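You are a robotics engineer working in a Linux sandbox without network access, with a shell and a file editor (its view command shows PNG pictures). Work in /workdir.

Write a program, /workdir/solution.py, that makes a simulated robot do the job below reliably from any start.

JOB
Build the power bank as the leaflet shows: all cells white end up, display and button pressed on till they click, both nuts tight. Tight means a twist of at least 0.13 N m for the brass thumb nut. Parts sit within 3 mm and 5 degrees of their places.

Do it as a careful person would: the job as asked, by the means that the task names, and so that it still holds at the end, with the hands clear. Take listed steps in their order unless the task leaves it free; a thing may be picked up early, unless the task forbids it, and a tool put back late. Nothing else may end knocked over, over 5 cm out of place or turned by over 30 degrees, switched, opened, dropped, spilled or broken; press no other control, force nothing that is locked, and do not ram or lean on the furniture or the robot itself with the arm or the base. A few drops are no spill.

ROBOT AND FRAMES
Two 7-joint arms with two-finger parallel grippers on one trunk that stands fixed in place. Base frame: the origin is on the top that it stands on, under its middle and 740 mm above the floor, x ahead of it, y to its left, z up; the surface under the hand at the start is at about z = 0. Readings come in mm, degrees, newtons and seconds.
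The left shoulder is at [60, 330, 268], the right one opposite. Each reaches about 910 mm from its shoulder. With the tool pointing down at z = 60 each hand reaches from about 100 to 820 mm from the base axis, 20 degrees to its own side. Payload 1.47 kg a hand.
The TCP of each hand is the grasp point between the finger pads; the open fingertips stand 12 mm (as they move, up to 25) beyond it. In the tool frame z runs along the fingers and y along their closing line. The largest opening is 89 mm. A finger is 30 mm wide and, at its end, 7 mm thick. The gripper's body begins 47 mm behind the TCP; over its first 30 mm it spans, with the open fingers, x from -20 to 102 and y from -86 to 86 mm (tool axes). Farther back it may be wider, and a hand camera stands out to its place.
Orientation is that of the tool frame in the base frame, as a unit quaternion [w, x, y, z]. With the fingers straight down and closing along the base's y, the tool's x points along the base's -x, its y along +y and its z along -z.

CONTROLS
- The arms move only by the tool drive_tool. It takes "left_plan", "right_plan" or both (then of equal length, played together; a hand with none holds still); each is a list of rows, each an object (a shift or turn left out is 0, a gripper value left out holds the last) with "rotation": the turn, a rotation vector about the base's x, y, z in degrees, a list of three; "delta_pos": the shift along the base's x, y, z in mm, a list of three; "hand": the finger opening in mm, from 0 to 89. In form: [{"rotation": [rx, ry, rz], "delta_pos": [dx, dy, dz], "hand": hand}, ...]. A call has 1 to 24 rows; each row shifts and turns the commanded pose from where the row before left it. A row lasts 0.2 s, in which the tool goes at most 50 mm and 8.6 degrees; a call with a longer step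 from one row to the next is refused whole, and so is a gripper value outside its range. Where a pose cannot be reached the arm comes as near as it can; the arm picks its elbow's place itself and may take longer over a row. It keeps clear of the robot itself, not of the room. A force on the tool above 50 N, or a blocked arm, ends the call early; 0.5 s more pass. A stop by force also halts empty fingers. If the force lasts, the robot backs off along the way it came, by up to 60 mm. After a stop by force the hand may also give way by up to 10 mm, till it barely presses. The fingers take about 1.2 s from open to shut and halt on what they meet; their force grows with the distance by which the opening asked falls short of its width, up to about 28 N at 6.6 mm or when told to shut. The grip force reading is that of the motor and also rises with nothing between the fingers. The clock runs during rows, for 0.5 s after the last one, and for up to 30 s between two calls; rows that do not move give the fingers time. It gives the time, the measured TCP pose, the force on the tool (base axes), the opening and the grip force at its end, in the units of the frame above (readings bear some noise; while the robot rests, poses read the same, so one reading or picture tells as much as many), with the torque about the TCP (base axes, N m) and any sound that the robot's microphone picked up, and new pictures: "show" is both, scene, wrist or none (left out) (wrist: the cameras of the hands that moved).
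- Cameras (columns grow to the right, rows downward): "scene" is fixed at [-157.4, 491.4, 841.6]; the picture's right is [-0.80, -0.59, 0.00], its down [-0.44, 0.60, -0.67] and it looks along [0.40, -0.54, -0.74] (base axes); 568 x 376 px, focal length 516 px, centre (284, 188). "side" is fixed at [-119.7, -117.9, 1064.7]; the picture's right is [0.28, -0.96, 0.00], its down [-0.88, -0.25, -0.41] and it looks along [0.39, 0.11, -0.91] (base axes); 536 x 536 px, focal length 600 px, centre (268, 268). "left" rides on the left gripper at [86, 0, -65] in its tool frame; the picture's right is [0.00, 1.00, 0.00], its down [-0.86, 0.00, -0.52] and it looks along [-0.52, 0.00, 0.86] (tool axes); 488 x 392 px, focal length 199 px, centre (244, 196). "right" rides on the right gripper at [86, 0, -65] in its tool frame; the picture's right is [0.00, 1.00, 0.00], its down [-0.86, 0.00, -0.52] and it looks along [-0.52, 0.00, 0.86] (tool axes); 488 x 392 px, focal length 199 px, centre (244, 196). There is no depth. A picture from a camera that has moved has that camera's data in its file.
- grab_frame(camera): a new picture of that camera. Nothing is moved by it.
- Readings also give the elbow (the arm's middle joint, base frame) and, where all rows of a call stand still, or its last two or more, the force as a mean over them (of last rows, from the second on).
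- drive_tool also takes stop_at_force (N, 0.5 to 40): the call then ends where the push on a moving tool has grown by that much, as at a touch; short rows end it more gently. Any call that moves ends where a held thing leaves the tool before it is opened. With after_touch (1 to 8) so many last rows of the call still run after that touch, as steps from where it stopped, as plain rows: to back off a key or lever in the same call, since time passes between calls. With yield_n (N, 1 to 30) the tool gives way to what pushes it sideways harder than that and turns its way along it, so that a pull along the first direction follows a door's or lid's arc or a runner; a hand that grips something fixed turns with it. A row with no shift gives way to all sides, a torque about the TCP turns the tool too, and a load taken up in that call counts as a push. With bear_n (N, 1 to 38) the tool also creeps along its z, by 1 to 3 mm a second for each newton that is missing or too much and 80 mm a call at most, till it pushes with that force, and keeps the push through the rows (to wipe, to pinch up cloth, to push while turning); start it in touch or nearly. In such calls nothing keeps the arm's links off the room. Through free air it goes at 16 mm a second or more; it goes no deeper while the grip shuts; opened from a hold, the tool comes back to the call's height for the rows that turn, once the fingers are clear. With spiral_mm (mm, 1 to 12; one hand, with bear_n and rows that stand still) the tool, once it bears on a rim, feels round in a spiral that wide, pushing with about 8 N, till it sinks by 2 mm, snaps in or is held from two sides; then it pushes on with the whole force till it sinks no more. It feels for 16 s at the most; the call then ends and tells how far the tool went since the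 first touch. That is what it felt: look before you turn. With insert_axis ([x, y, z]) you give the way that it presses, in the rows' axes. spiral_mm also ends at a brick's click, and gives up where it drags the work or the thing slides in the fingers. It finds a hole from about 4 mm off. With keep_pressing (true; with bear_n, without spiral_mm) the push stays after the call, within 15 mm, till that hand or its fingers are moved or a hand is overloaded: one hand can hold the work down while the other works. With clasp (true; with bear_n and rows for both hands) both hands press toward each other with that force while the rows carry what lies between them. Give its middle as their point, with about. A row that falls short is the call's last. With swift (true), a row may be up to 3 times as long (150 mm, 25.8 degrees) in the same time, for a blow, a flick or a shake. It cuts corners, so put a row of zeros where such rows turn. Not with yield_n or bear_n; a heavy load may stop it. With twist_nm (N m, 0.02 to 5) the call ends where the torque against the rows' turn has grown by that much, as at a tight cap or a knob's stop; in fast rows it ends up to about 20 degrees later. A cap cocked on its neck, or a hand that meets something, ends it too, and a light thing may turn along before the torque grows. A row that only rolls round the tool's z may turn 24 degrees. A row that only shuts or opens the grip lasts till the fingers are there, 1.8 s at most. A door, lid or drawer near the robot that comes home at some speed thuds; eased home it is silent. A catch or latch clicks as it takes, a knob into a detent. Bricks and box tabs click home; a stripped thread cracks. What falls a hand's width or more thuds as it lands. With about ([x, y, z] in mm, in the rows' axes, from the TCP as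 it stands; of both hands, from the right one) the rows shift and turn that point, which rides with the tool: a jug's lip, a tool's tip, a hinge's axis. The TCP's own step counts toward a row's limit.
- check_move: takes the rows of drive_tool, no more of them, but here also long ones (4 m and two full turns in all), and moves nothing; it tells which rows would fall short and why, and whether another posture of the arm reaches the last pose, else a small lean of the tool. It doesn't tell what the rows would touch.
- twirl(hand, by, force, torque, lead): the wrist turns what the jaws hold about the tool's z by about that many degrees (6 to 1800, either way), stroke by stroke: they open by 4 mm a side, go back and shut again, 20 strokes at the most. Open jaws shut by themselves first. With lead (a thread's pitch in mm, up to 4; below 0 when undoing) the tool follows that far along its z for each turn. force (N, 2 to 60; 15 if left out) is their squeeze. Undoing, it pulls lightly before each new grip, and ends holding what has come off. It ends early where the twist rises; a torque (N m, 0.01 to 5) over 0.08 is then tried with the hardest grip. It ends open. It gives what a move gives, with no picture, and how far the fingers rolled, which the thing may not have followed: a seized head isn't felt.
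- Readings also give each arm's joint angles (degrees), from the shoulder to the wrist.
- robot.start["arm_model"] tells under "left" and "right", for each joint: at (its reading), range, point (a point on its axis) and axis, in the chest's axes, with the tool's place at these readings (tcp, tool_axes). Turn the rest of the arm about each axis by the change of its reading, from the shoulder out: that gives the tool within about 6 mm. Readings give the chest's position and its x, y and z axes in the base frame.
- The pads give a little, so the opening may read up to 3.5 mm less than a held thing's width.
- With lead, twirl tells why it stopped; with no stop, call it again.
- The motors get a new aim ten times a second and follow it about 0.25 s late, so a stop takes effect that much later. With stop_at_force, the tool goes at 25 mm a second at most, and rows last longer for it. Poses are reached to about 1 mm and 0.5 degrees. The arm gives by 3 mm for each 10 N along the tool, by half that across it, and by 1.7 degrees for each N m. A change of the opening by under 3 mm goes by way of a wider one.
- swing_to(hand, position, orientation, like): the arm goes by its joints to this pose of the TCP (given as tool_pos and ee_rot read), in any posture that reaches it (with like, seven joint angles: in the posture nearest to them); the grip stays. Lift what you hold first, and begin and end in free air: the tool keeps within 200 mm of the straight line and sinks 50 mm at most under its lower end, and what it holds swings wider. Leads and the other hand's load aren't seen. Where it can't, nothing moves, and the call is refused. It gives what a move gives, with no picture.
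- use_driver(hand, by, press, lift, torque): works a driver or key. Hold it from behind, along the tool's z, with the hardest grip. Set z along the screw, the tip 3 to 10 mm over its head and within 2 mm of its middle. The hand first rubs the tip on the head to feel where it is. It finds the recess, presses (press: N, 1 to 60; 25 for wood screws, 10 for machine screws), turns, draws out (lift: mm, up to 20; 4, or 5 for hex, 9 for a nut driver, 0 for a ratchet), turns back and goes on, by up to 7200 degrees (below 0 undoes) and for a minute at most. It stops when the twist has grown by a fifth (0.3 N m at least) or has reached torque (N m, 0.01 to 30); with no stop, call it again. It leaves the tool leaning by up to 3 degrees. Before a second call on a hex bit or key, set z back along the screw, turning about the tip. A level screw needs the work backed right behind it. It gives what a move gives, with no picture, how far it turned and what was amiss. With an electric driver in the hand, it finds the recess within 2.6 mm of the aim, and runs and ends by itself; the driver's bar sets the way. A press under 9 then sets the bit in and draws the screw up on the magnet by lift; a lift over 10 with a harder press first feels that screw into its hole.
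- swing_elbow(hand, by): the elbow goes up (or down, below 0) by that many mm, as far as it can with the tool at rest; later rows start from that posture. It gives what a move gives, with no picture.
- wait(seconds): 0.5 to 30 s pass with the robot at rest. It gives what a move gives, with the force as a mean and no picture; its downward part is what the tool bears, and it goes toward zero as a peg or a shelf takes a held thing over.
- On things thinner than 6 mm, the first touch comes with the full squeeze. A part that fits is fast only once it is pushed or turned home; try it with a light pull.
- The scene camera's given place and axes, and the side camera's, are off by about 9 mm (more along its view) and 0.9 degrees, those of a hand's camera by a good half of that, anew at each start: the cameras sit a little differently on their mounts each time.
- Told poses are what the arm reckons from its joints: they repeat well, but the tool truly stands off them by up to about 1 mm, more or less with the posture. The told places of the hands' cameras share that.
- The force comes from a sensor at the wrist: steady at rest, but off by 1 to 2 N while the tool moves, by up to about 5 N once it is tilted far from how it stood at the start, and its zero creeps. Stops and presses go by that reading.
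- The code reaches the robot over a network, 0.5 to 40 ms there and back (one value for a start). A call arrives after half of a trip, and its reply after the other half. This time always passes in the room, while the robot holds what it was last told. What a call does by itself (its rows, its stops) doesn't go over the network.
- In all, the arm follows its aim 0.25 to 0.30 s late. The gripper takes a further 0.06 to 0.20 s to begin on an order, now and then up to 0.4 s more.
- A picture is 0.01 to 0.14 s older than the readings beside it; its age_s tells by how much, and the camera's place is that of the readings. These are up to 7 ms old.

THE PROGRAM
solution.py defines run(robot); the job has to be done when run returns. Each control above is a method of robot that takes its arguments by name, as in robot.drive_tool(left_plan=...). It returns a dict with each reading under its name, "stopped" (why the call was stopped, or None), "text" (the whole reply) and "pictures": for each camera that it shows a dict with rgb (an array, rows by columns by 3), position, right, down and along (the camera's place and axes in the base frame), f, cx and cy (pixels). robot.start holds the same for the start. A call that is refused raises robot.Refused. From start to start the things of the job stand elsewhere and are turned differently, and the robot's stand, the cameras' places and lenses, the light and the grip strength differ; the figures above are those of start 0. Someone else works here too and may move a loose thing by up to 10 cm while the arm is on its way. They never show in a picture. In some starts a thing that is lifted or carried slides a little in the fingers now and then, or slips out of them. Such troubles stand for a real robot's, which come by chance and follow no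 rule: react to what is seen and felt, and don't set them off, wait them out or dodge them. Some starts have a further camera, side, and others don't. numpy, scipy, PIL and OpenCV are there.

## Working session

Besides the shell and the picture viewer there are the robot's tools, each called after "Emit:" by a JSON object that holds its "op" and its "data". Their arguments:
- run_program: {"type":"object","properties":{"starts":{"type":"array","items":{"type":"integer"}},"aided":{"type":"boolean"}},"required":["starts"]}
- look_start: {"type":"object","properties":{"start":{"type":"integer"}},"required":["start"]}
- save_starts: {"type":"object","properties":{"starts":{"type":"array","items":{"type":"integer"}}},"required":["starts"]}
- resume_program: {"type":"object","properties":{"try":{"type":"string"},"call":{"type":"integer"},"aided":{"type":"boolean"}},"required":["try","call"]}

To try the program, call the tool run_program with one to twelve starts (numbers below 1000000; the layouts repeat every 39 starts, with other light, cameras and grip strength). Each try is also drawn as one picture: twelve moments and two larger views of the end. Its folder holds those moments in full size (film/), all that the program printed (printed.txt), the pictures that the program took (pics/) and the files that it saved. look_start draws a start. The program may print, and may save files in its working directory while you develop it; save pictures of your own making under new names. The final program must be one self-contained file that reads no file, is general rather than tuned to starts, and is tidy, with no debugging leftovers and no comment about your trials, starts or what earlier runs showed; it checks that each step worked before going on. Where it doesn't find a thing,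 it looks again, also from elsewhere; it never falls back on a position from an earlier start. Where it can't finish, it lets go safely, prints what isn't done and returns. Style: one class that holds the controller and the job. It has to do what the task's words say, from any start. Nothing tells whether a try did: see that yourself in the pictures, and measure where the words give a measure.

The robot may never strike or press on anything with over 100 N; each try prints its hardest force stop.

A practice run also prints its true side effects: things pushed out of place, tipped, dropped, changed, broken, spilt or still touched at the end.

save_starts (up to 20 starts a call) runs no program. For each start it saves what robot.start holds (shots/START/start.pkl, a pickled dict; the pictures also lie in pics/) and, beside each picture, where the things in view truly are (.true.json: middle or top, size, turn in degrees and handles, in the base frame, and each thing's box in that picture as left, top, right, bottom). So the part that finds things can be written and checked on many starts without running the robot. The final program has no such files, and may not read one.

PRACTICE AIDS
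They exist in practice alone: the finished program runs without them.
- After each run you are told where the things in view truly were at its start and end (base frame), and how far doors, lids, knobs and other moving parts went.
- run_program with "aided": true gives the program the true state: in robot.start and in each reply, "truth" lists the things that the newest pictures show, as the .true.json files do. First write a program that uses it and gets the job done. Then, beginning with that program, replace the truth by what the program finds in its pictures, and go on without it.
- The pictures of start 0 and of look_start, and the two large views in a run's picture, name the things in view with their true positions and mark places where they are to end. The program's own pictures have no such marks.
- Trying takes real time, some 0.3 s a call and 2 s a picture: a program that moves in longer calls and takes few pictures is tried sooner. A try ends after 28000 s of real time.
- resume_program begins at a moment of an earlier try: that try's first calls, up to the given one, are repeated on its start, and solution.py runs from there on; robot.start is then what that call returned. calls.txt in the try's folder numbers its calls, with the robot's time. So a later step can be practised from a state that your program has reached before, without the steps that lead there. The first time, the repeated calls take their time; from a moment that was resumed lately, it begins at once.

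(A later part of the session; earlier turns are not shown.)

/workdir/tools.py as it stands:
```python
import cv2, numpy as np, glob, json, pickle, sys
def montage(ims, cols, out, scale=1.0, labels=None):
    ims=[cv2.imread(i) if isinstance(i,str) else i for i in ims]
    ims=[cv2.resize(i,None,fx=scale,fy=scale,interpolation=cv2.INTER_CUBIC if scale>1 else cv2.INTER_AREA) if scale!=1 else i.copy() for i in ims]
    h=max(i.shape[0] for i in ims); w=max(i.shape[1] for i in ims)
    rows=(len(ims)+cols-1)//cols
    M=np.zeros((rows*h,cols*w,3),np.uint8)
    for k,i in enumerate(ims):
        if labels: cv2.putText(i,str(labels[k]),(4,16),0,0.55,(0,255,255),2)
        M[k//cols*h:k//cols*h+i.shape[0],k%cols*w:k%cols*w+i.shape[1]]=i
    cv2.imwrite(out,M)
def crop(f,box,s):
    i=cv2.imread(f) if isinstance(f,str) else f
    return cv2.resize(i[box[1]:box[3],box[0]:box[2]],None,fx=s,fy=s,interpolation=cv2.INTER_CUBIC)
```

View /workdir/v/b.png

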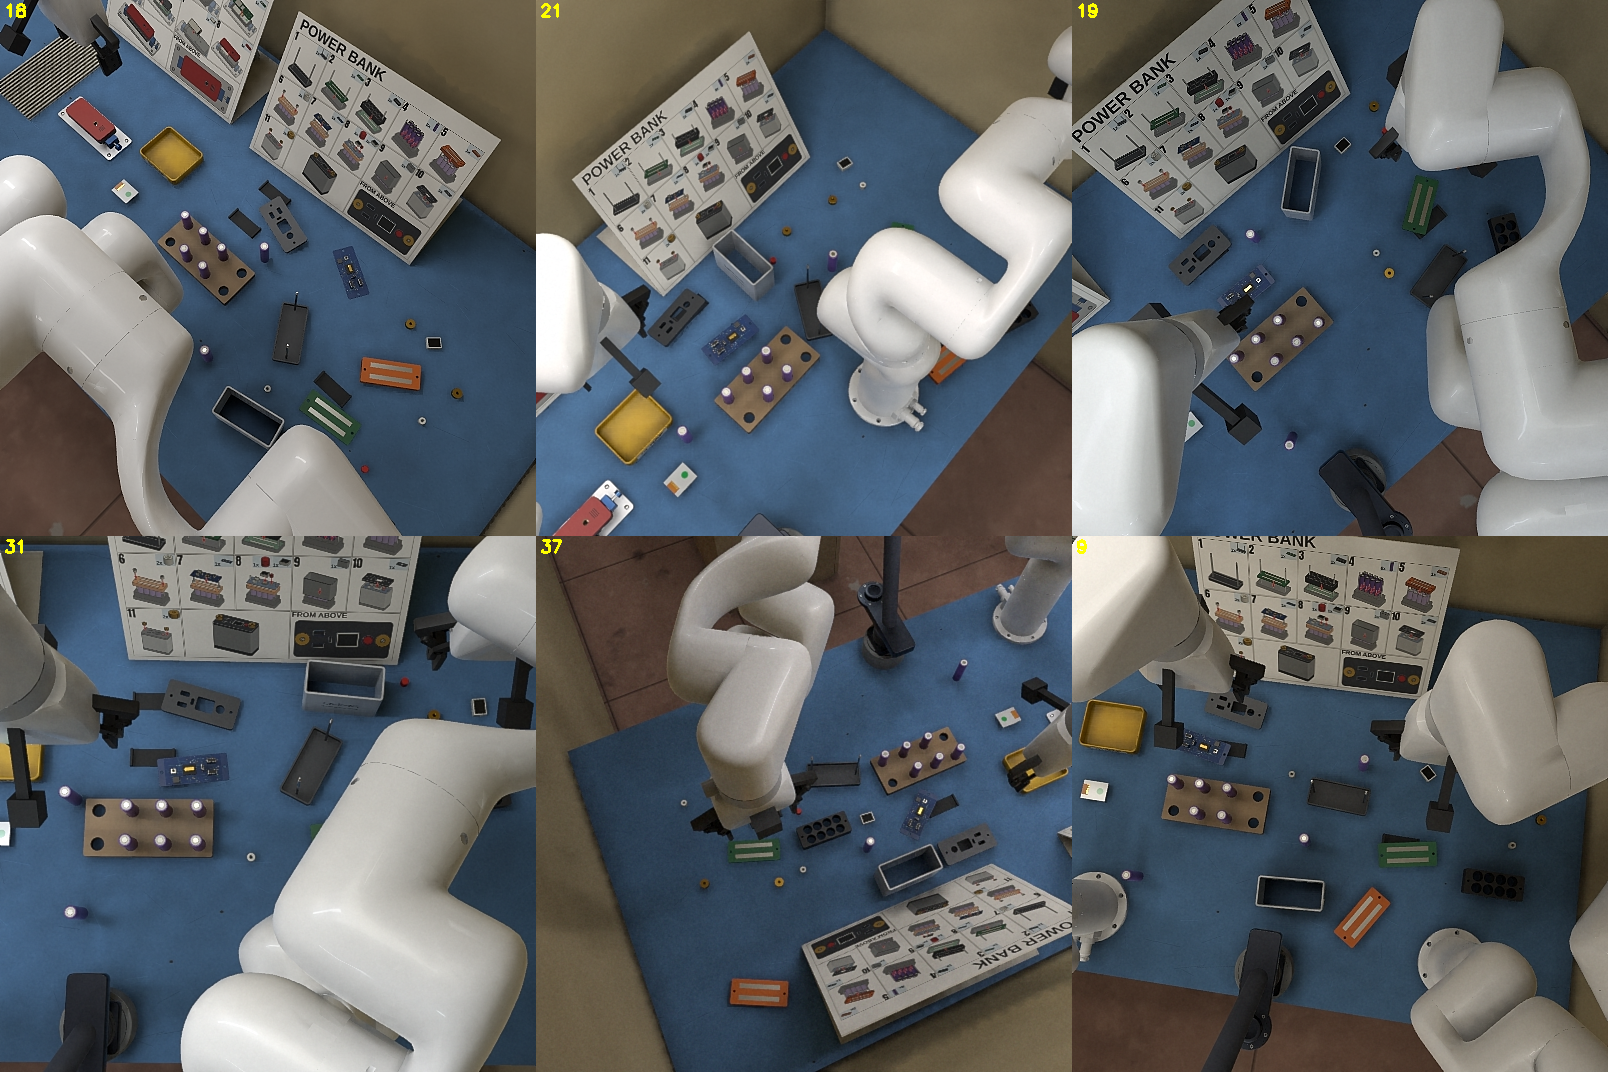

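```bash
cd /workdir; python3 -c "
import pickle,numpy as np
S=pickle.load(open('shots/0/start.pkl','rb'));P=S['pictures']
def ray(p,u,v): 
    d=p['along']+p['right']*(u-p['cx'])/p['f']+p['down']*(v-p['cy'])/p['f']; return p['position'],d/np.linalg.norm(d)
def onz(p,u,v,z=0):
    o,d=ray(p,u,v); return o+d*(z-o[2])/d[2]
def tri(rs):
    A=sum(np.eye(3)-np.outer(d,d) for o,d in rs); b=sum((np.eye(3)-np.outer(d,d))@o for o,d in rs); return np.linalg.solve(A,b)
s=P['side']
print(onz(s,201,172),onz(s,400,227))
print(tri([ray(s,215,23),ray(P['left'],235,348),ray(P['right'],411,352)]))
for n,uv in dict(nut1=(425,310),nut2=(494,307),button=(381,409),lid=(204,213)).items(): print(n,onz(s,*uv,5))
print('disp',onz(P['right'],105,176,5))
print('tray',onz(s,80,207,10), 'post',onz(s,222,430,0))
"
cat > lib0.py <<'E'
import numpy as np, json
from scipy.spatial.transform import Rotation as Rot
def qR(q): return Rot.from_quat([q[1],q[2],q[3],q[0]]).as_matrix()
def Rq(R):
    q=Rot.from_matrix(R).as_quat(); return [float(q[3]),float(q[0]),float(q[1]),float(q[2])]
R0=np.diag([-1.,1,-1])
def Rz(a): return Rot.from_euler('z',a,degrees=True).as_matrix()
def Ry(a): return Rot.from_euler('y',a,degrees=True).as_matrix()
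def Rx(a): return Rot.from_euler('x',a,degrees=True).as_matrix()
class B:
    def __init__(s,robot):
        s.r=robot; s.last=robot.start
    def pose(s,h): return np.array(s.last[h+'_tool_pos']),qR(s.last[h+'_ee_rot'])
    def go(s,h,p,R=None,hand=None,step=45,**k):
        p0,Ra=s.pose(h); R=Ra if R is None else R
        d=np.array(p)-p0; w=Rot.from_matrix(R@Ra.T).as_rotvec(degrees=True)
        n=int(max(1,np.ceil(np.linalg.norm(d)/step),np.ceil(np.linalg.norm(w)/8)))
        row={'delta_pos':list(d/n),'rotation':list(w/n)}
        if hand is not None: row['hand']=hand
        rows=[row]*n+[{}]
        while rows:
            s.last=s.r.drive_tool(**{h+'_plan':rows[:24]},**k); rows=rows[24:]
        if s.last['stopped']: print('STOP',s.last['stopped'])
        p1,R1=s.pose(h)
        print(h,'t',s.last['time'],'err',np.round(p1-p,1),np.round(Rot.from_matrix(R1@R.T).as_rotvec(degrees=True),1),s.last[h+'_joint angles'])
    def pic(s,c): return s.r.grab_frame(camera=c)
E
cat lib0.py > solution.py; cat >> solution.py <<'E'
def run(robot):
    import time
    b=B(robot)
    b.go('left',[300,420,375])
    n=np.array([-0.85,0,0.52])
    R=Ry(-25)@R0
    for y in (110,10,-80):
        for x,z in ((620,175),(570,100)):
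            c=np.array([x,y,z])+n*150
            b.go('right',c-R@np.array([86,0,-65]),R)
            r=b.pic('right')
    print(r.keys()); print(r['text'])
    print(b.last['text'])
    print(robot.check_move(right_plan=[{'delta_pos':[-400,0,-100],'rotation':[0,25,0]},{'rotation':[0,0,170]},{'delta_pos':[900,0,0]}]))
    print([m for m in dir(robot) if not m.startswith('_')])
E
```

```text
[508.07800407 207.47652576   0.        ] [ 494.51269444 -217.3946779     0.        ]
[662.04104539 204.60453425 261.5428214 ]
nut1 [ 331.24438659 -295.23647865    5.        ]
nut2 [ 372.84802833 -418.9172659     5.        ]
button [ 127.75785349 -252.94036932    5.        ]
lid [414.35250033 169.09339513   5.        ]
disp [ 485.31400517 -347.90892351    5.        ]
tray [356.17809687 412.49714054  10.        ] post [17.58677142  4.3889366   0.        ]
```

```bash
cd /workdir; cat lib0.py > solution.py; cat >> solution.py <<'E'
def run(robot):
    import time
    b=B(robot)
    b.go('left',[300,450,375])
    n=np.array([-0.861,0,0.508])
    R=Ry(-28)@R0
    for s_,ys in ((205,(130,0,-130)),(110,(-130,0,130)),(60,(50,-130))):
        for y in ys:
            c=np.array([501+0.033*y+0.508*s_,y,0.861*s_])+n*140
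            b.go('right',c-R@np.array([86,0,-65]),R)
            r=b.pic('right')
    print(r.keys()); print(r['text'])
    print(b.last['text'])
    print(robot.check_move(right_plan=[{'delta_pos':[-400,0,0],'rotation':[0,28,0]},{'rotation':[0,0,170]},{'delta_pos':[900,0,0]}]))
    print([m for m in dir(robot) if not m.startswith('_')])
E
```

```text
(no output)
```

Emit:
{"op": "run_program", "data": {"starts": [0], "aided": true}}

```text
start 0: the program ran to its end; ended at 15 s after 18 calls; force stops 0; side effects: none; picture: runs/003_start0/film.png
truly, at the start (base frame, mm): power bank base middle [273.0, 28.0, 54.0], turned 173.0 degrees; green contact plate middle [207.0, -165.0, 11.0], turned -82.0 degrees; black cell holder middle [221.0, -356.0, 12.0], turned -139.0 degrees; purple cell middle [341.0, 260.0, 33.0], turned -32.0 degrees; purple cell middle [255.0, 217.0, 33.0], turned -43.0 degrees; purple cell middle [255.0, 167.0, 33.0], turned 4.0 degrees; purple cell middle [404.0, -197.0, 33.0], turned -111.0 degrees; purple cell middle [41.0, 196.0, 33.0], turned 104.0 degrees; purple cell middle [205.0, 217.0, 33.0], turned 145.0 degrees; purple cell middle [205.0, 167.0, 33.0], turned -168.0 degrees; purple cell middle [145.0, -190.0, 33.0], turned 46.0 degrees; orange cell cap middle [310.0, -176.0, 7.0], turned 161.0 degrees; white spacer middle [112.0, 61.0, 5.0], turned -139.0 degrees; white spacer middle [95.0, -59.0, 5.0], turned 71.0 degrees; blue control board middle [312.0, 174.0, 12.0], turned -94.0 degrees; silver case middle [429.0, 14.0, 40.0], turned -78.0 degrees
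truly, at the end (base frame, mm): power bank base middle [273.0, 28.0, 54.0], turned 173.0 degrees; green contact plate middle [207.0, -165.0, 11.0], turned -82.0 degrees; black cell holder middle [221.0, -356.0, 12.0], turned -139.0 degrees; purple cell middle [341.0, 260.0, 33.0], turned -32.0 degrees; purple cell middle [255.0, 217.0, 33.0], turned -43.0 degrees; purple cell middle [255.0, 167.0, 33.0], turned 4.0 degrees; purple cell middle [404.0, -197.0, 33.0], turned -111.0 degrees; purple cell middle [41.0, 196.0, 33.0], turned 104.0 degrees; purple cell middle [205.0, 217.0, 33.0], turned 145.0 degrees; purple cell middle [205.0, 167.0, 33.0], turned -168.0 degrees; purple cell middle [145.0, -190.0, 33.0], turned 46.0 degrees; orange cell cap middle [310.0, -176.0, 7.0], turned 161.0 degrees; white spacer middle [112.0, 61.0, 5.0], turned -139.0 degrees; white spacer middle [95.0, -59.0, 5.0], turned 71.0 degrees; blue control board middle [312.0, 174.0, 12.0], turned -94.0 degrees; silver case middle [429.0, 14.0, 40.0], turned -78.0 degrees
posture reaches the last pose from here)', 'right hand would fall short': 'row 2, 3 (row 2: joint 2, 7 at its end (1 is at the shoulder); short by 1.0 mm and 39.0 degrees; no clear posture reaches the last pose from here)', 'truth': [{'name': 'power bank base', 'centre': [273.0, 28.0, 54.0], 'size': [114.0, 52.0, 108.0], 'yaw': 173.0, 'tilt': 0, 'foot_top_z': [0.0, 108.0]}, {'name': 'green contact plate', 'centre': [207.0, -165.0, 11.0], 'size': [107.0, 45.0, 5.0], 'yaw': -82.0, 'tilt': 0, 'foot_top_z': [8.0, 13.0]}, {'name': 'black cell holder', 'centre': [221.0, -356.0, 12.0], 'size': [107.0, 45.0, 24.0], 'yaw': -139.0, 'tilt': 0, 'foot_top_z': [0.0, 24.0]}, {'name': 'purple cell', 'centre': [341.0, 260.0, 33.0], 'size':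 [18.0, 18.0, 65.0], 'yaw': -32.0, 'tilt': 0, 'foot_top_z': [0.0, 65.0]}, {'name': 'purple cell', 'centre': [255.0, 217.0, 33.0], 'size': [18.0, 18.0, 65.0], 'yaw': -43.0, 'tilt': 0, 'foot_top_z': [0.0, 65.0]}, {'name': 'purple cell', 'centre': [255.0, 167.0, 33.0], 'size': [18.0, 18.0, 65.0], 'yaw': 4.0, 'tilt': 0, 'foot_top_z': [0.0, 65.0]}, {'name': 'purple cell', 'centre': [404.0, -197.0, 33.0], 'size': [18.0, 18.0, 65.0], 'yaw': -111.0, 'tilt': 0, 'foot_top_z': [0.0, 65.0]}, {'name': 'purple cell', 'centre': [41.0, 196.0, 33.0], 'size': [18.0, 18.0, 65.0], 'yaw': 104.0, 'tilt': 0, 'foot_top_z': [0.0, 65.0]}, {'name': 'purple cell', 'centre': [205.0, 217.0, 33.0], 'size': [18.0, 18.0, 65.0], 'yaw': 145.0, 'tilt': 0, 'foot_top_z': [0.0, 65.0]}, {'name': 'purple cell', 'centre': [205.0, 167.0, 33.0], 'size': [18.0, 18.0, 65.0], 'yaw': -168.0, 'tilt': 0, 'foot_top_z': [0.0, 65.0]}, {'name': 'purple cell', 'centre': [145.0, -190.0, 33.0], 'size': [18.0, 18.0, 65.0], 'yaw': 46.0, 'tilt': 0, 'foot_top_z': [0.0, 65.0]}, {'name': 'orange cell cap', 'centre': [310.0, -176.0, 7.0], 'size': [107.0, 45.0, 14.0], 'yaw': 161.0, 'tilt': 0, 'foot_top_z': [0.0, 14.0]}, {'name': 'white spacer', 'centre': [112.0, 61.0, 5.0], 'size': [12.0, 12.0, 10.0], 'yaw': -139.0, 'tilt': 0, 'foot_top_z': [0.0, 10.0]}, {'name': 'white spacer', 'centre': [95.0, -59.0, 5.0], 'size': [12.0, 12.0, 10.0], 'yaw': 71.0, 'tilt': 0, 'foot_top_z': [0.0, 10.0]}, {'name': 'blue control board', 'centre': [312.0, 174.0, 12.0], 'size': [106.0, 43.0, 14.0], 'yaw': -94.0, 'tilt': 12, 'foot_top_z': [0.0, 24.0]}, {'name': 'silver case', 'centre': [429.0, 14.0, 40.0], 'size': [114.0, 52.0, 80.0], 'yaw': -78.0, 'tilt': 0, 'foot_top_z': [0.0, 80.0]}], 'pictures': {}}
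['Refused', 'start']
```

```bash
cd /workdir; ls -R runs | head -80; head -c 3500 runs/003_start0/printed.txt; cat runs/003_start0/calls.txt | head -20
```

```text
runs:
003_start0

runs/003_start0:
calls.txt
film
film.png
pics
printed.txt
solution.py

runs/003_start0/film:
00_0s.png
01_0s.png
02_6s.png
03_6s.png
04_6s.png
05_6s.png
06_12s.png
07_12s.png
08_12s.png
09_12s.png
10_15s.png
11_15s.png

runs/003_start0/pics:
000_left.json
000_left.png
000_right.json
000_right.png
000_scene.json
000_scene.png
000_side.json
000_side.png
003_right.json
003_right.png
006_right.json
006_right.png
008_right.json
008_right.png
010_right.json
010_right.png
012_right.json
012_right.png
015_right.json
015_right.png
017_right.json
017_right.png
019_right.json
019_right.png
left t 2.0 err [ 0.   0.9 -0.6] [-0.1  0.   0.1] [53.9, -64.2, -36.1, 122.8, -34.7, 112.0, -158.4]
right t 4.3 err [ 0.2 -0.1  0.2] [-0.2  0.1 -0.2] [43.5, 33.5, 3.1, 77.9, -27.8, 51.9, -119.9]
right t 5.9 err [ 0.3 -0.7 -0.4] [ 0.  -0.2  0. ] [33.3, 15.3, 2.5, 105.8, -27.4, 38.6, -125.8]
right t 7.2 err [-0.7  0.3 -0.1] [0.3 0.1 0.2] [23.1, 2.7, -0.3, 123.2, -20.7, 29.6, -141.4]
right t 8.6 err [-0.5  0.2 -0.8] [-0.  -0.   0.1] [24.1, 3.8, -1.2, 135.8, -37.0, 17.6, -124.0]
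right t 10.0 err [0.8 0.  0.1] [-0.1 -0.  -0. ] [36.5, 15.7, 0.7, 118.3, -37.6, 28.2, -112.2]
right t 11.5 err [-0.6  0.1  0.6] [-0.1 -0.   0.1] [44.3, 31.6, 4.7, 93.6, -36.3, 41.1, -107.3]
right t 12.9 err [ 0.3 -0.7  0. ] [0.1 0.2 0. ] [41.3, 22.8, 1.4, 114.8, -43.5, 28.0, -101.0]
right t 14.5 err [-0.3  0.3  0.3] [-0.1 -0.1 -0.3] [28.1, 6.4, -6.0, 139.7, -51.9, 12.3, -108.6]
dict_keys(['stopped', 'text', 'taken', 'truth', 'pictures'])
taken
time: 14.5
left_tool_pos: [300.1, 450.5, 374.5]
left_ee_rot: [0.0, 0.001, 1.0, 0.0]
left_ft_force: [0.0, -0.1, 0.2]
left_ft_torque: [0.01, 0.0, 0.0]
left_gripper_width: 88.8
left_grasp_force: 0.1
left_joint angles: [53.8, -64.2, -36.0, 122.9, -34.7, 112.0, -158.4]
left_elbow: [-60.2, 546.0, 434.0]
right_tool_pos: [512.8, -129.7, 106.1]
right_ee_rot: [0.243, 0.002, 0.97, -0.001]
right_ft_force: [0.4, 0.1, -0.2]
right_ft_torque: [-0.03, 0.03, -0.01]
right_gripper_width: 88.8
right_grasp_force: 0.1
right_joint angles: [28.1, 6.4, -6.0, 139.7, -51.9, 12.3, -108.6]
right_elbow: [137.0, -294.9, 553.0]
right joints allow a turn about the tool's z of: [360.0, -70.0]
chest position: [-0.1, -0.2, 267.9]
chest axes: [[1.0, -0.0001, 0.0], [0.0001, 1.0, 0.0], [0.0, 0.0, 1.0]]
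{'stopped': None, 'text': 'right hand would fall short: row 2, 3 (row 2: joint 2, 7 at its end (1 is at the shoulder); short by 1.0 mm and 39.0 degrees; no clear posture reaches the last pose from here)', 'right hand would fall short': 'row 2, 3 (row 2: joint 2, 7 at its end (1 is at the shoulder); short by 1.0 mm and 39.0 degrees; no clear posture reaches the last pose from here)', 'truth': [{'name': 'power bank base', 'centre': [273.0, 28.0, 54.0], 'size': [114.0, 52.0, 108.0], 'yaw': 173.0, 'tilt': 0, 'foot_top_z': [0.0, 108.0]}, {'name': 'green contact plate', 'centre': [207.0, -165.0, 11.0], 'size': [107.0, 45.0, 5.0], 'yaw': -82.0, 'tilt': 0, 'foot_top_z': [8.0, 13.0]}, {'name': 'black cell holder', 'centre': [221.0, -356.0, 12.0], 'size': [107.0, 45.0, 24.0], 'yaw': -139.0, 'tilt': 0, 'foot_top_z': [0.0, 24.0]}, {'name': 'purple cell', 'centre': [341.0, 260.0, 33.0], 'size': [18.0, 18.0, 65.0], 'yaw': -32.0, 'tilt': 0, 'foot_top_z': [0.0, 65.0]}, {'name': 'purple cell', 'centre': [255.0, 217.0, 33.0], 'size': [18.0, 18.0, 65.0], 'yaw': -43.0, 'tilt': 0, 'foot_top_z': [0.0, 65.0]}, {'name': 'purple cell', 'centre': [255.0, 167.0, 33.0], 'size': [18.0, 18.0, 65.0], 'yaw': 4.0, 'tilt': 0, 'foot_top_z': [0.0, 65.0]}, {'name': 'purple cell', 'centre': [404.0, -197.0, 33.0], 'size': [18.0, 18.0, 65.0], 'yaw': -111.0, 'tilt': 0, 'foot_top_z': [0.0, 65.0]}, {'name': 'purple cell', 'centre': [41.0, 196.0, 33.0], 'size': [18.0, 18.0, 65.0], 'yaw': 104.0, 'tilt': 0, 'foot_top_z': [0.0, 65.0]}, {'name': 'purple cell', 'centre': [205.0, 217.0, 33.0], 'size': [18.0, 18.0, 65.0], 'yaw': 145.0, 'tilt': 0, 'foot_top_z': [0.0, 65.0]}, {'name': 'purple cell', 'centre': [205.0, 167.0, 33.0], 'size': [18.0, 18.0, 65.0], 'yaw': -168.0, 'tilt': 0, 'foot_top_z': [0.0, 65.0]}, {'name': 1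 2.0 s drive_tool
2 4.3 s drive_tool
3 4.3 s grab_frame
4 5.9 s drive_tool
5 5.9 s grab_frame
6 7.2 s drive_tool
7 7.2 s grab_frame
8 8.6 s drive_tool
9 8.6 s grab_frame
10 10.0 s drive_tool
11 10.0 s grab_frame
12 11.5 s drive_tool
13 11.5 s grab_frame
14 12.9 s drive_tool
15 12.9 s grab_frame
16 14.5 s drive_tool
17 14.5 s grab_frame
18 14.5 s check_move
```

```bash
cd /workdir; python3 -c "
from tools import *
L=sorted(glob.glob('runs/003_start0/pics/0*_right.png'))[1:]
ims=[cv2.rotate(cv2.imread(f),cv2.ROTATE_180)[80:] for f in L]
montage(ims[:4],2,'v/a.png',2)
montage(ims[4:],2,'v/b.png',2)
"
```

```text
(no output)
```

View /workdir/v/a.png

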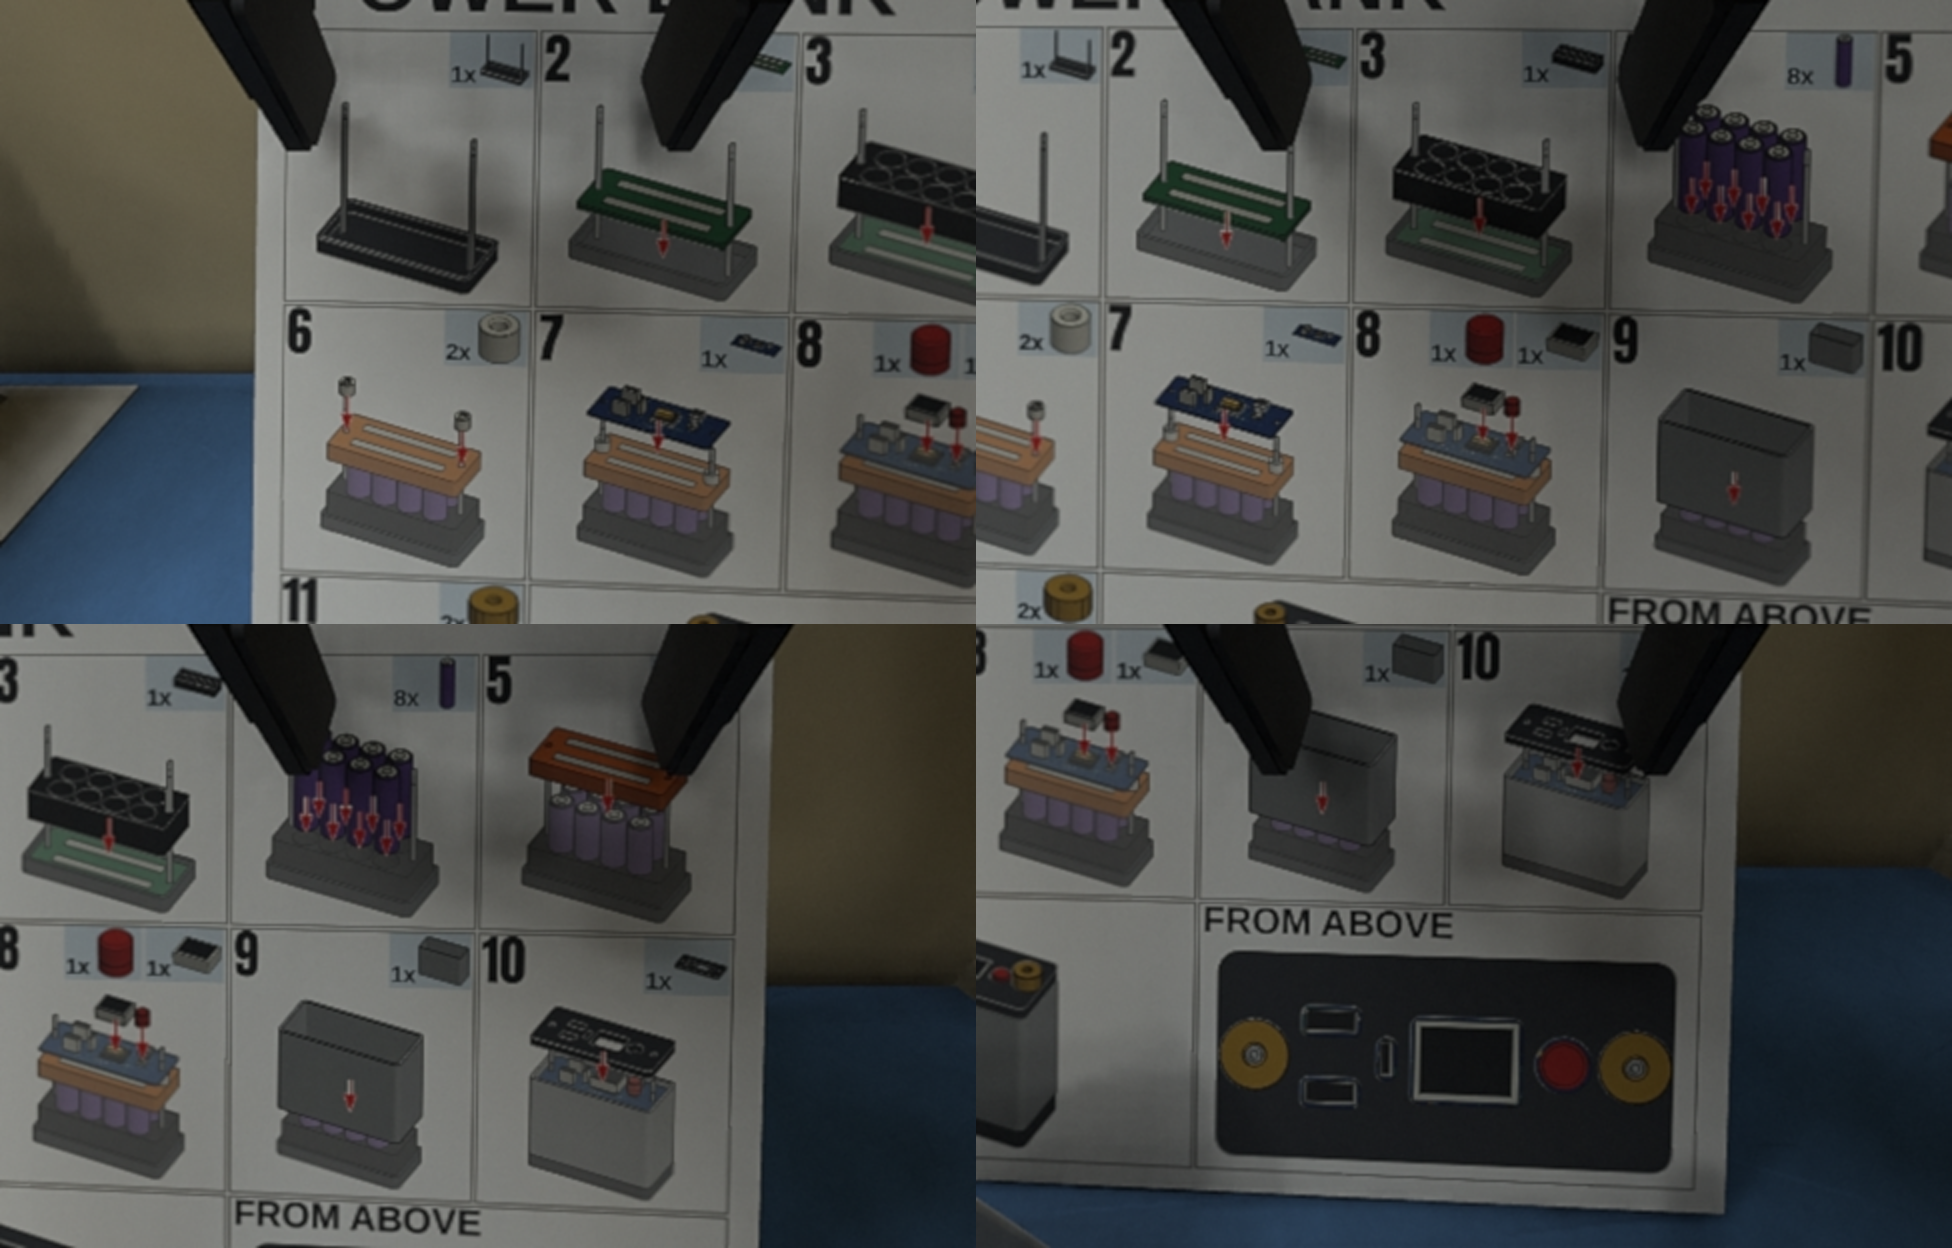

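View /workdir/v/b.png

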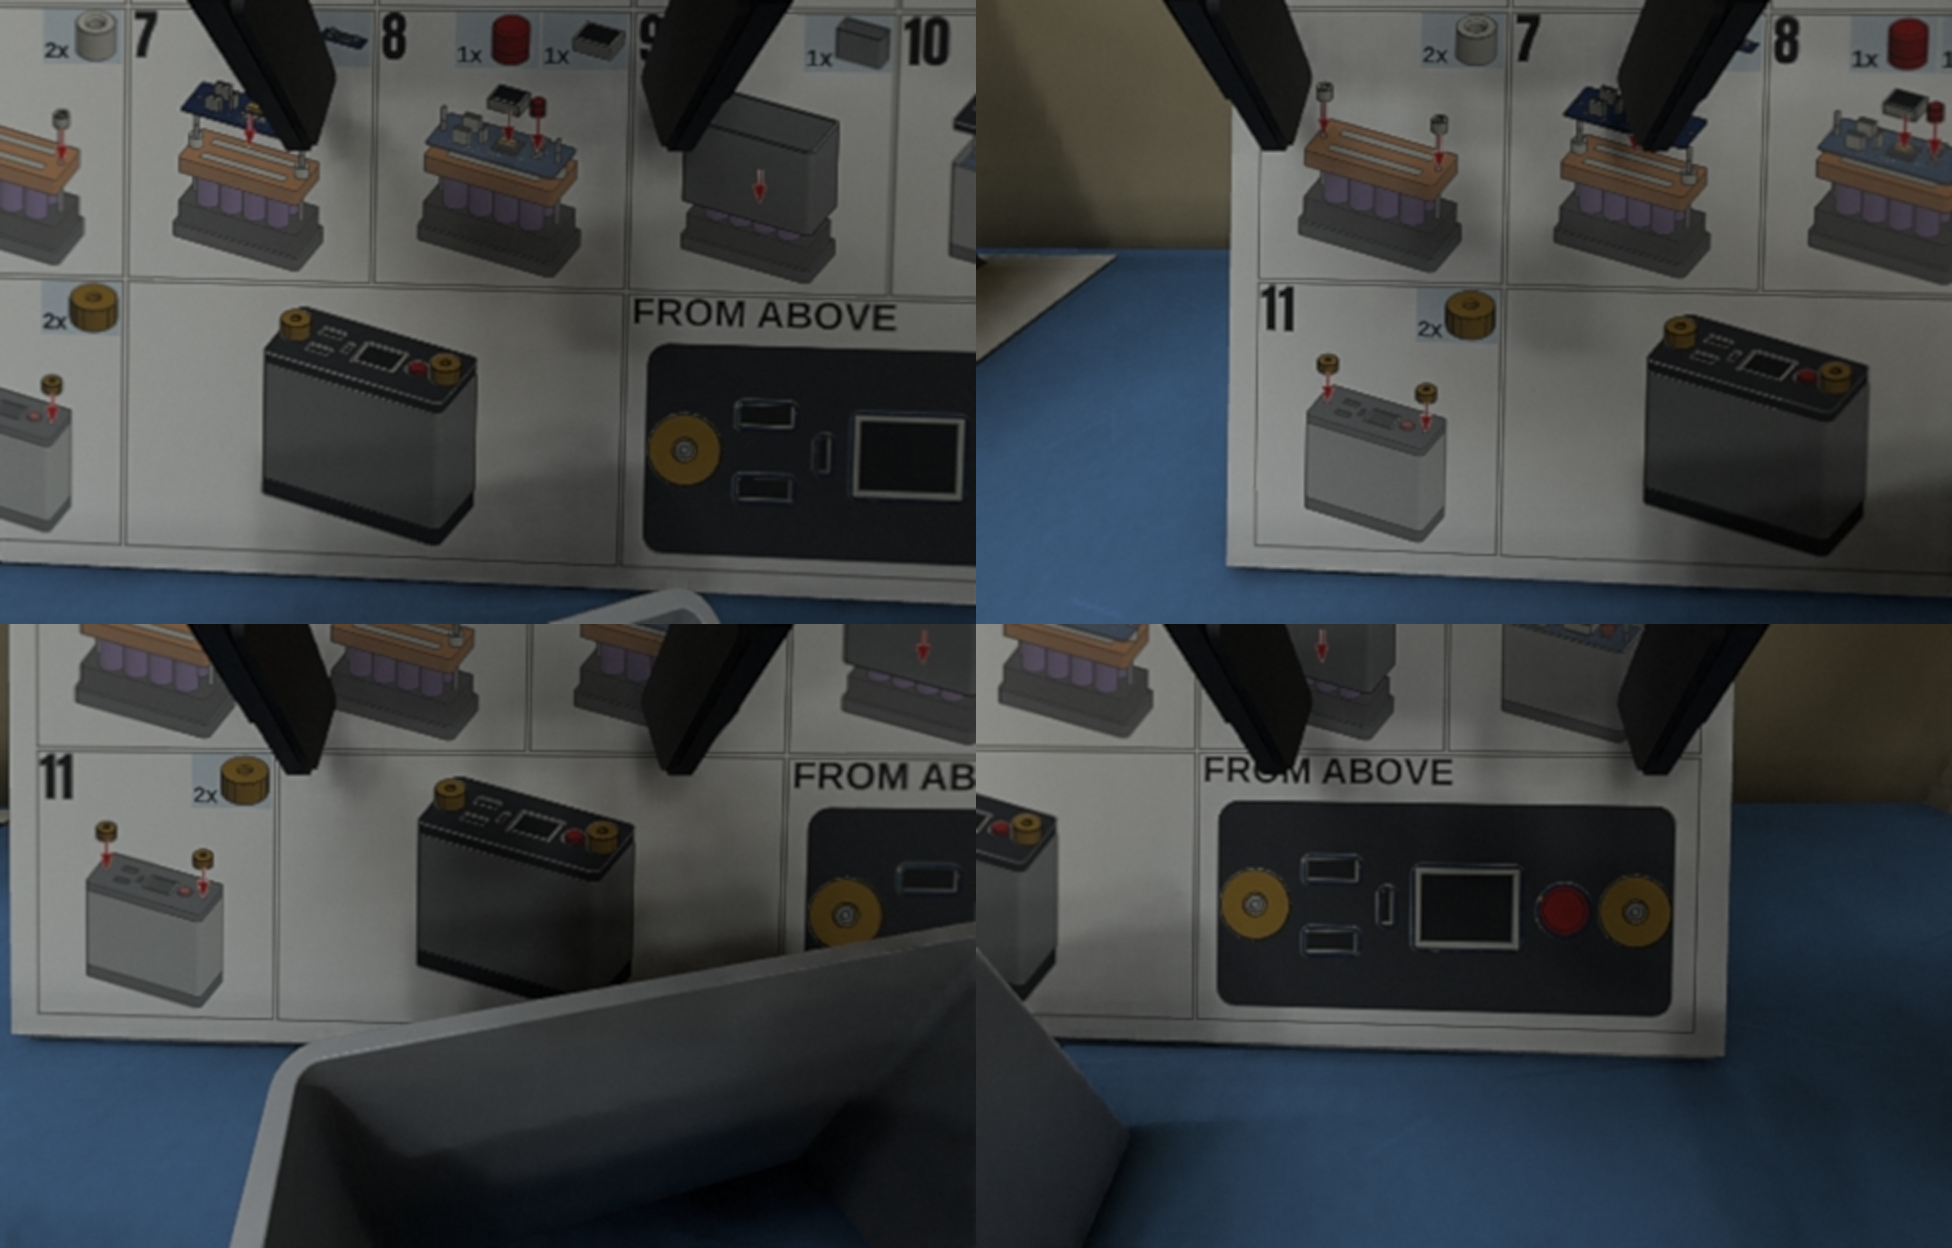

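```bash
cd /workdir; cat lib0.py > solution.py; cat >> solution.py <<'E'
CAM=np.array([86,0,-65.]);AL=np.array([-0.5175,0,0.8557])
def run(robot):
    b=B(robot); log={}
    def look(h,name,p,yaw,pitch,d):
        R=Rz(yaw)@Ry(31.2-pitch)@R0
        t=np.array(p)-R@AL*d-R@CAM
        b.go(h,t,R); r=b.pic(h); print(name,[t['name'] for t in r['truth']][-3:],len(r['truth']))
    b.go('left',[300,450,375])
    b.go('right',[388,-150,250])
    h='right'
    look(h,'orange',[310,-176,14],0,0,150); look(h,'orange',[310,-176,14],0,31.2,170)
    look(h,'cell',[404,-197,65],0,10,130)
    look(h,'nut',[331,-295,5],0,0,130); look(h,'nut',[331,-295,5],0,31.2,130)
    look(h,'disp',[485,-348,5],0,0,130); look(h,'disp',[485,-348,5],0,40,135)
    b.go(h,[400,-300,150])
    look(h,'holder',[221,-356,24],-60,0,150); look(h,'holder',[221,-356,24],-60,31.2,150)
    b.go(h,[300,-200,170],R0)
    look(h,'green',[207,-165,13],20,0,160); look(h,'green',[207,-165,13],20,31.2,200)
    b.go(h,[300,-100,200],Rz(60)@R0)
    look(h,'base',[273,28,60],83,0,170); look(h,'base',[273,28,60],83,31.2,170); look(h,'base',[273,28,90],83,55,140)
    b.go(h,[300,-0,200],Rz(20)@R0)
    look(h,'case',[429,14,80],12,10,150)
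    b.go(h,[300,-250,200],R0)
    h='left'
    b.go(h,[340,200,250])
    look(h,'board',[312,174,12],0,0,190); look(h,'board',[312,174,12],0,31.2,200)
    look(h,'lid',[414,169,12],0,0,140); look(h,'lid',[414,169,12],0,31.2,150)
    b.go(h,[300,200,200],Rz(-90)@R0)
    look(h,'board',[312,174,12],-90,31.2,190)
    look(h,'rack',[230,190,65],-90,31.2,150)
    b.go(h,[300,300,250],R0)
    h='right'
    b.go(h,[400,-290,60],R0)
    for w in (89,75,60,50,40,30,20,10,0):
        b.go(h,[410,-290,35],R0,hand=w)
        b.last=robot.drive_tool(right_plan=[{}]*4)
        b.pic(h)
        b.last=r=robot.drive_tool(right_plan=[{'delta_pos':[0,0,-1.5]}]*20,stop_at_force=3)
        r=b.last=robot.wait(seconds=0.5)
        print(w,r['right_gripper_width'],r['right_tool_pos'],r['right_ft_force'],r['right_grasp_force'])
        b.go(h,[410,-290,35],R0)
E
```

```text
(no output)
```

Emit:
{"op": "run_program", "data": {"starts": [0], "aided": true}}

```text
start 0: the program ran to its end; ended at 117 s after 107 calls; force stops 0; side effects: pressed on wallx+ with the arm or base; picture: runs/004_start0/film.png
truly, at the start (base frame, mm): power bank base middle [273.0, 28.0, 54.0], turned 173.0 degrees; green contact plate middle [207.0, -165.0, 11.0], turned -82.0 degrees; black cell holder middle [221.0, -356.0, 12.0], turned -139.0 degrees; purple cell middle [341.0, 260.0, 33.0], turned -32.0 degrees; purple cell middle [255.0, 217.0, 33.0], turned -43.0 degrees; purple cell middle [255.0, 167.0, 33.0], turned 4.0 degrees; purple cell middle [404.0, -197.0, 33.0], turned -111.0 degrees; purple cell middle [41.0, 196.0, 33.0], turned 104.0 degrees; purple cell middle [205.0, 217.0, 33.0], turned 145.0 degrees; purple cell middle [205.0, 167.0, 33.0], turned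 -168.0 degrees; purple cell middle [145.0, -190.0, 33.0], turned 46.0 degrees; orange cell cap middle [310.0, -176.0, 7.0], turned 161.0 degrees; white spacer middle [112.0, 61.0, 5.0], turned -139.0 degrees; white spacer middle [95.0, -59.0, 5.0], turned 71.0 degrees; blue control board middle [312.0, 174.0, 12.0], turned -94.0 degrees; silver case middle [429.0, 14.0, 40.0], turned -78.0 degrees
truly, at the end (base frame, mm): power bank base middle [273.0, 28.0, 54.0], turned 173.0 degrees; green contact plate middle [207.0, -165.0, 11.0], turned -82.0 degrees; black cell holder middle [221.0, -356.0, 12.0], turned -139.0 degrees; purple cell middle [341.0, 260.0, 33.0], turned -32.0 degrees; purple cell middle [255.0, 217.0, 33.0], turned -43.0 degrees; purple cell middle [255.0, 167.0, 33.0], turned 4.0 degrees; purple cell middle [384.0, -232.0, 9.0], turned -30.0 degrees; purple cell middle [41.0, 196.0, 33.0], turned 104.0 degrees; purple cell middle [205.0, 217.0, 33.0], turned 145.0 degrees; purple cell middle [205.0, 167.0, 33.0], turned -168.0 degrees; purple cell middle [145.0, -190.0, 33.0], turned 46.0 degrees; orange cell cap middle [310.0, -176.0, 7.0], turned 161.0 degrees; white spacer middle [112.0, 61.0, 5.0], turned -139.0 degrees; white spacer middle [95.0, -59.0, 5.0], turned 71.0 degrees; blue control board middle [312.0, 174.0, 12.0], turned -94.0 degrees; silver case middle [437.0, -38.0, 40.0], turned -81.0 degrees
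ne
right t 88.6 err [-21.8 192.1   9.7] [-0.7  8.8 10. ] [-35.4, 32.4, 68.9, 133.5, -36.1, 49.1, -129.9]
STOP stopped in row 2 (right hand): the arm was blocked; the commanded pose is now the measured one
right t 89.4 err [-22.5 193.4  11.1] [-0.6  8.8 10.1] [-35.4, 32.2, 69.3, 133.5, -35.9, 49.2, -129.9]
40 40.0 [387.3, -96.1, 26.5] [0.0, 0.2, 0.4] 0.5
STOP stopped in row 2 (right hand): the arm was blocked (forearm on something outside); the commanded pose is now the measured one
right t 96.1 err [-23.9 190.2  -7.9] [-0.3  8.5 10.5] [-33.3, 33.6, 65.6, 134.5, -39.0, 46.2, -128.8]
STOP stopped in row 2 (right hand): the arm was blocked (forearm on something outside); the commanded pose is now the measured one
right t 96.9 err [-24.2 191.6  -6.1] [-0.1  8.3 11. ] [-33.5, 33.5, 66.1, 134.6, -38.9, 46.1, -129.2]
30 30.0 [385.8, -98.4, 27.2] [0.0, 0.3, 0.1] 0.1
STOP stopped in row 2 (right hand): the arm was blocked (forearm on something outside); the commanded pose is now the measured one
right t 101.2 err [-26.2 193.5  -6.9] [ 0.   8.4 11.1] [-33.3, 33.6, 66.0, 134.8, -39.0, 45.9, -129.0]
STOP stopped in row 2 (right hand): the arm was blocked; the commanded pose is now the measured one
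right t 101.9 err [-27.4 194.9  -5.2] [ 0.2  8.  11.8] [-33.8, 33.4, 66.7, 135.1, -38.9, 45.6, -129.6]
20 19.9 [382.5, -95.4, 27.6] [0.6, 0.1, 0.1] 0.1
STOP stopped in row 2 (right hand): the arm was blocked; the commanded pose is now the measured one
right t 106.4 err [-27.9 194.8  -6.9] [ 0.3  8.  12. ] [-33.7, 33.5, 66.4, 135.3, -39.3, 45.2, -129.4]
STOP stopped in row 2 (right hand): the arm was blocked (forearm on something outside); the commanded pose is now the measured one
right t 107.2 err [-28.  196.   -6.3] [ 0.5  7.9 12.3] [-33.7, 33.5, 66.6, 135.3, -39.3, 45.2, -129.6]
10 10.1 [381.7, -93.5, 27.3] [0.1, 0.0, 0.5] 0.0
STOP stopped in row 2 (right hand): the arm was blocked; the commanded pose is now the measured one
right t 111.5 err [-28.3 196.5  -6.9] [ 0.6  7.8 12.8] [-33.6, 33.6, 66.5, 135.4, -39.6, 45.0, -129.9]
STOP stopped in row 2 (right hand): the arm was blocked; the commanded pose is now the measured one
right t 112.3 err [-29.1 197.1  -6.3] [ 0.7  7.7 13.1] [-33.8, 33.5, 66.8, 135.5, -39.5, 44.9, -130.1]
0 0.0 [380.7, -92.8, 26.3] [0.4, 0.2, 0.1] 22.9
STOP stopped in row 2 (right hand): the arm was blocked; the commanded pose is now the measured one
right t 116.8 err [-30.1 196.9  -8.2] [ 0.7  7.6 13.2] [-33.7, 33.5, 66.5, 135.9, -39.9, 44.4, -130.0]
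```

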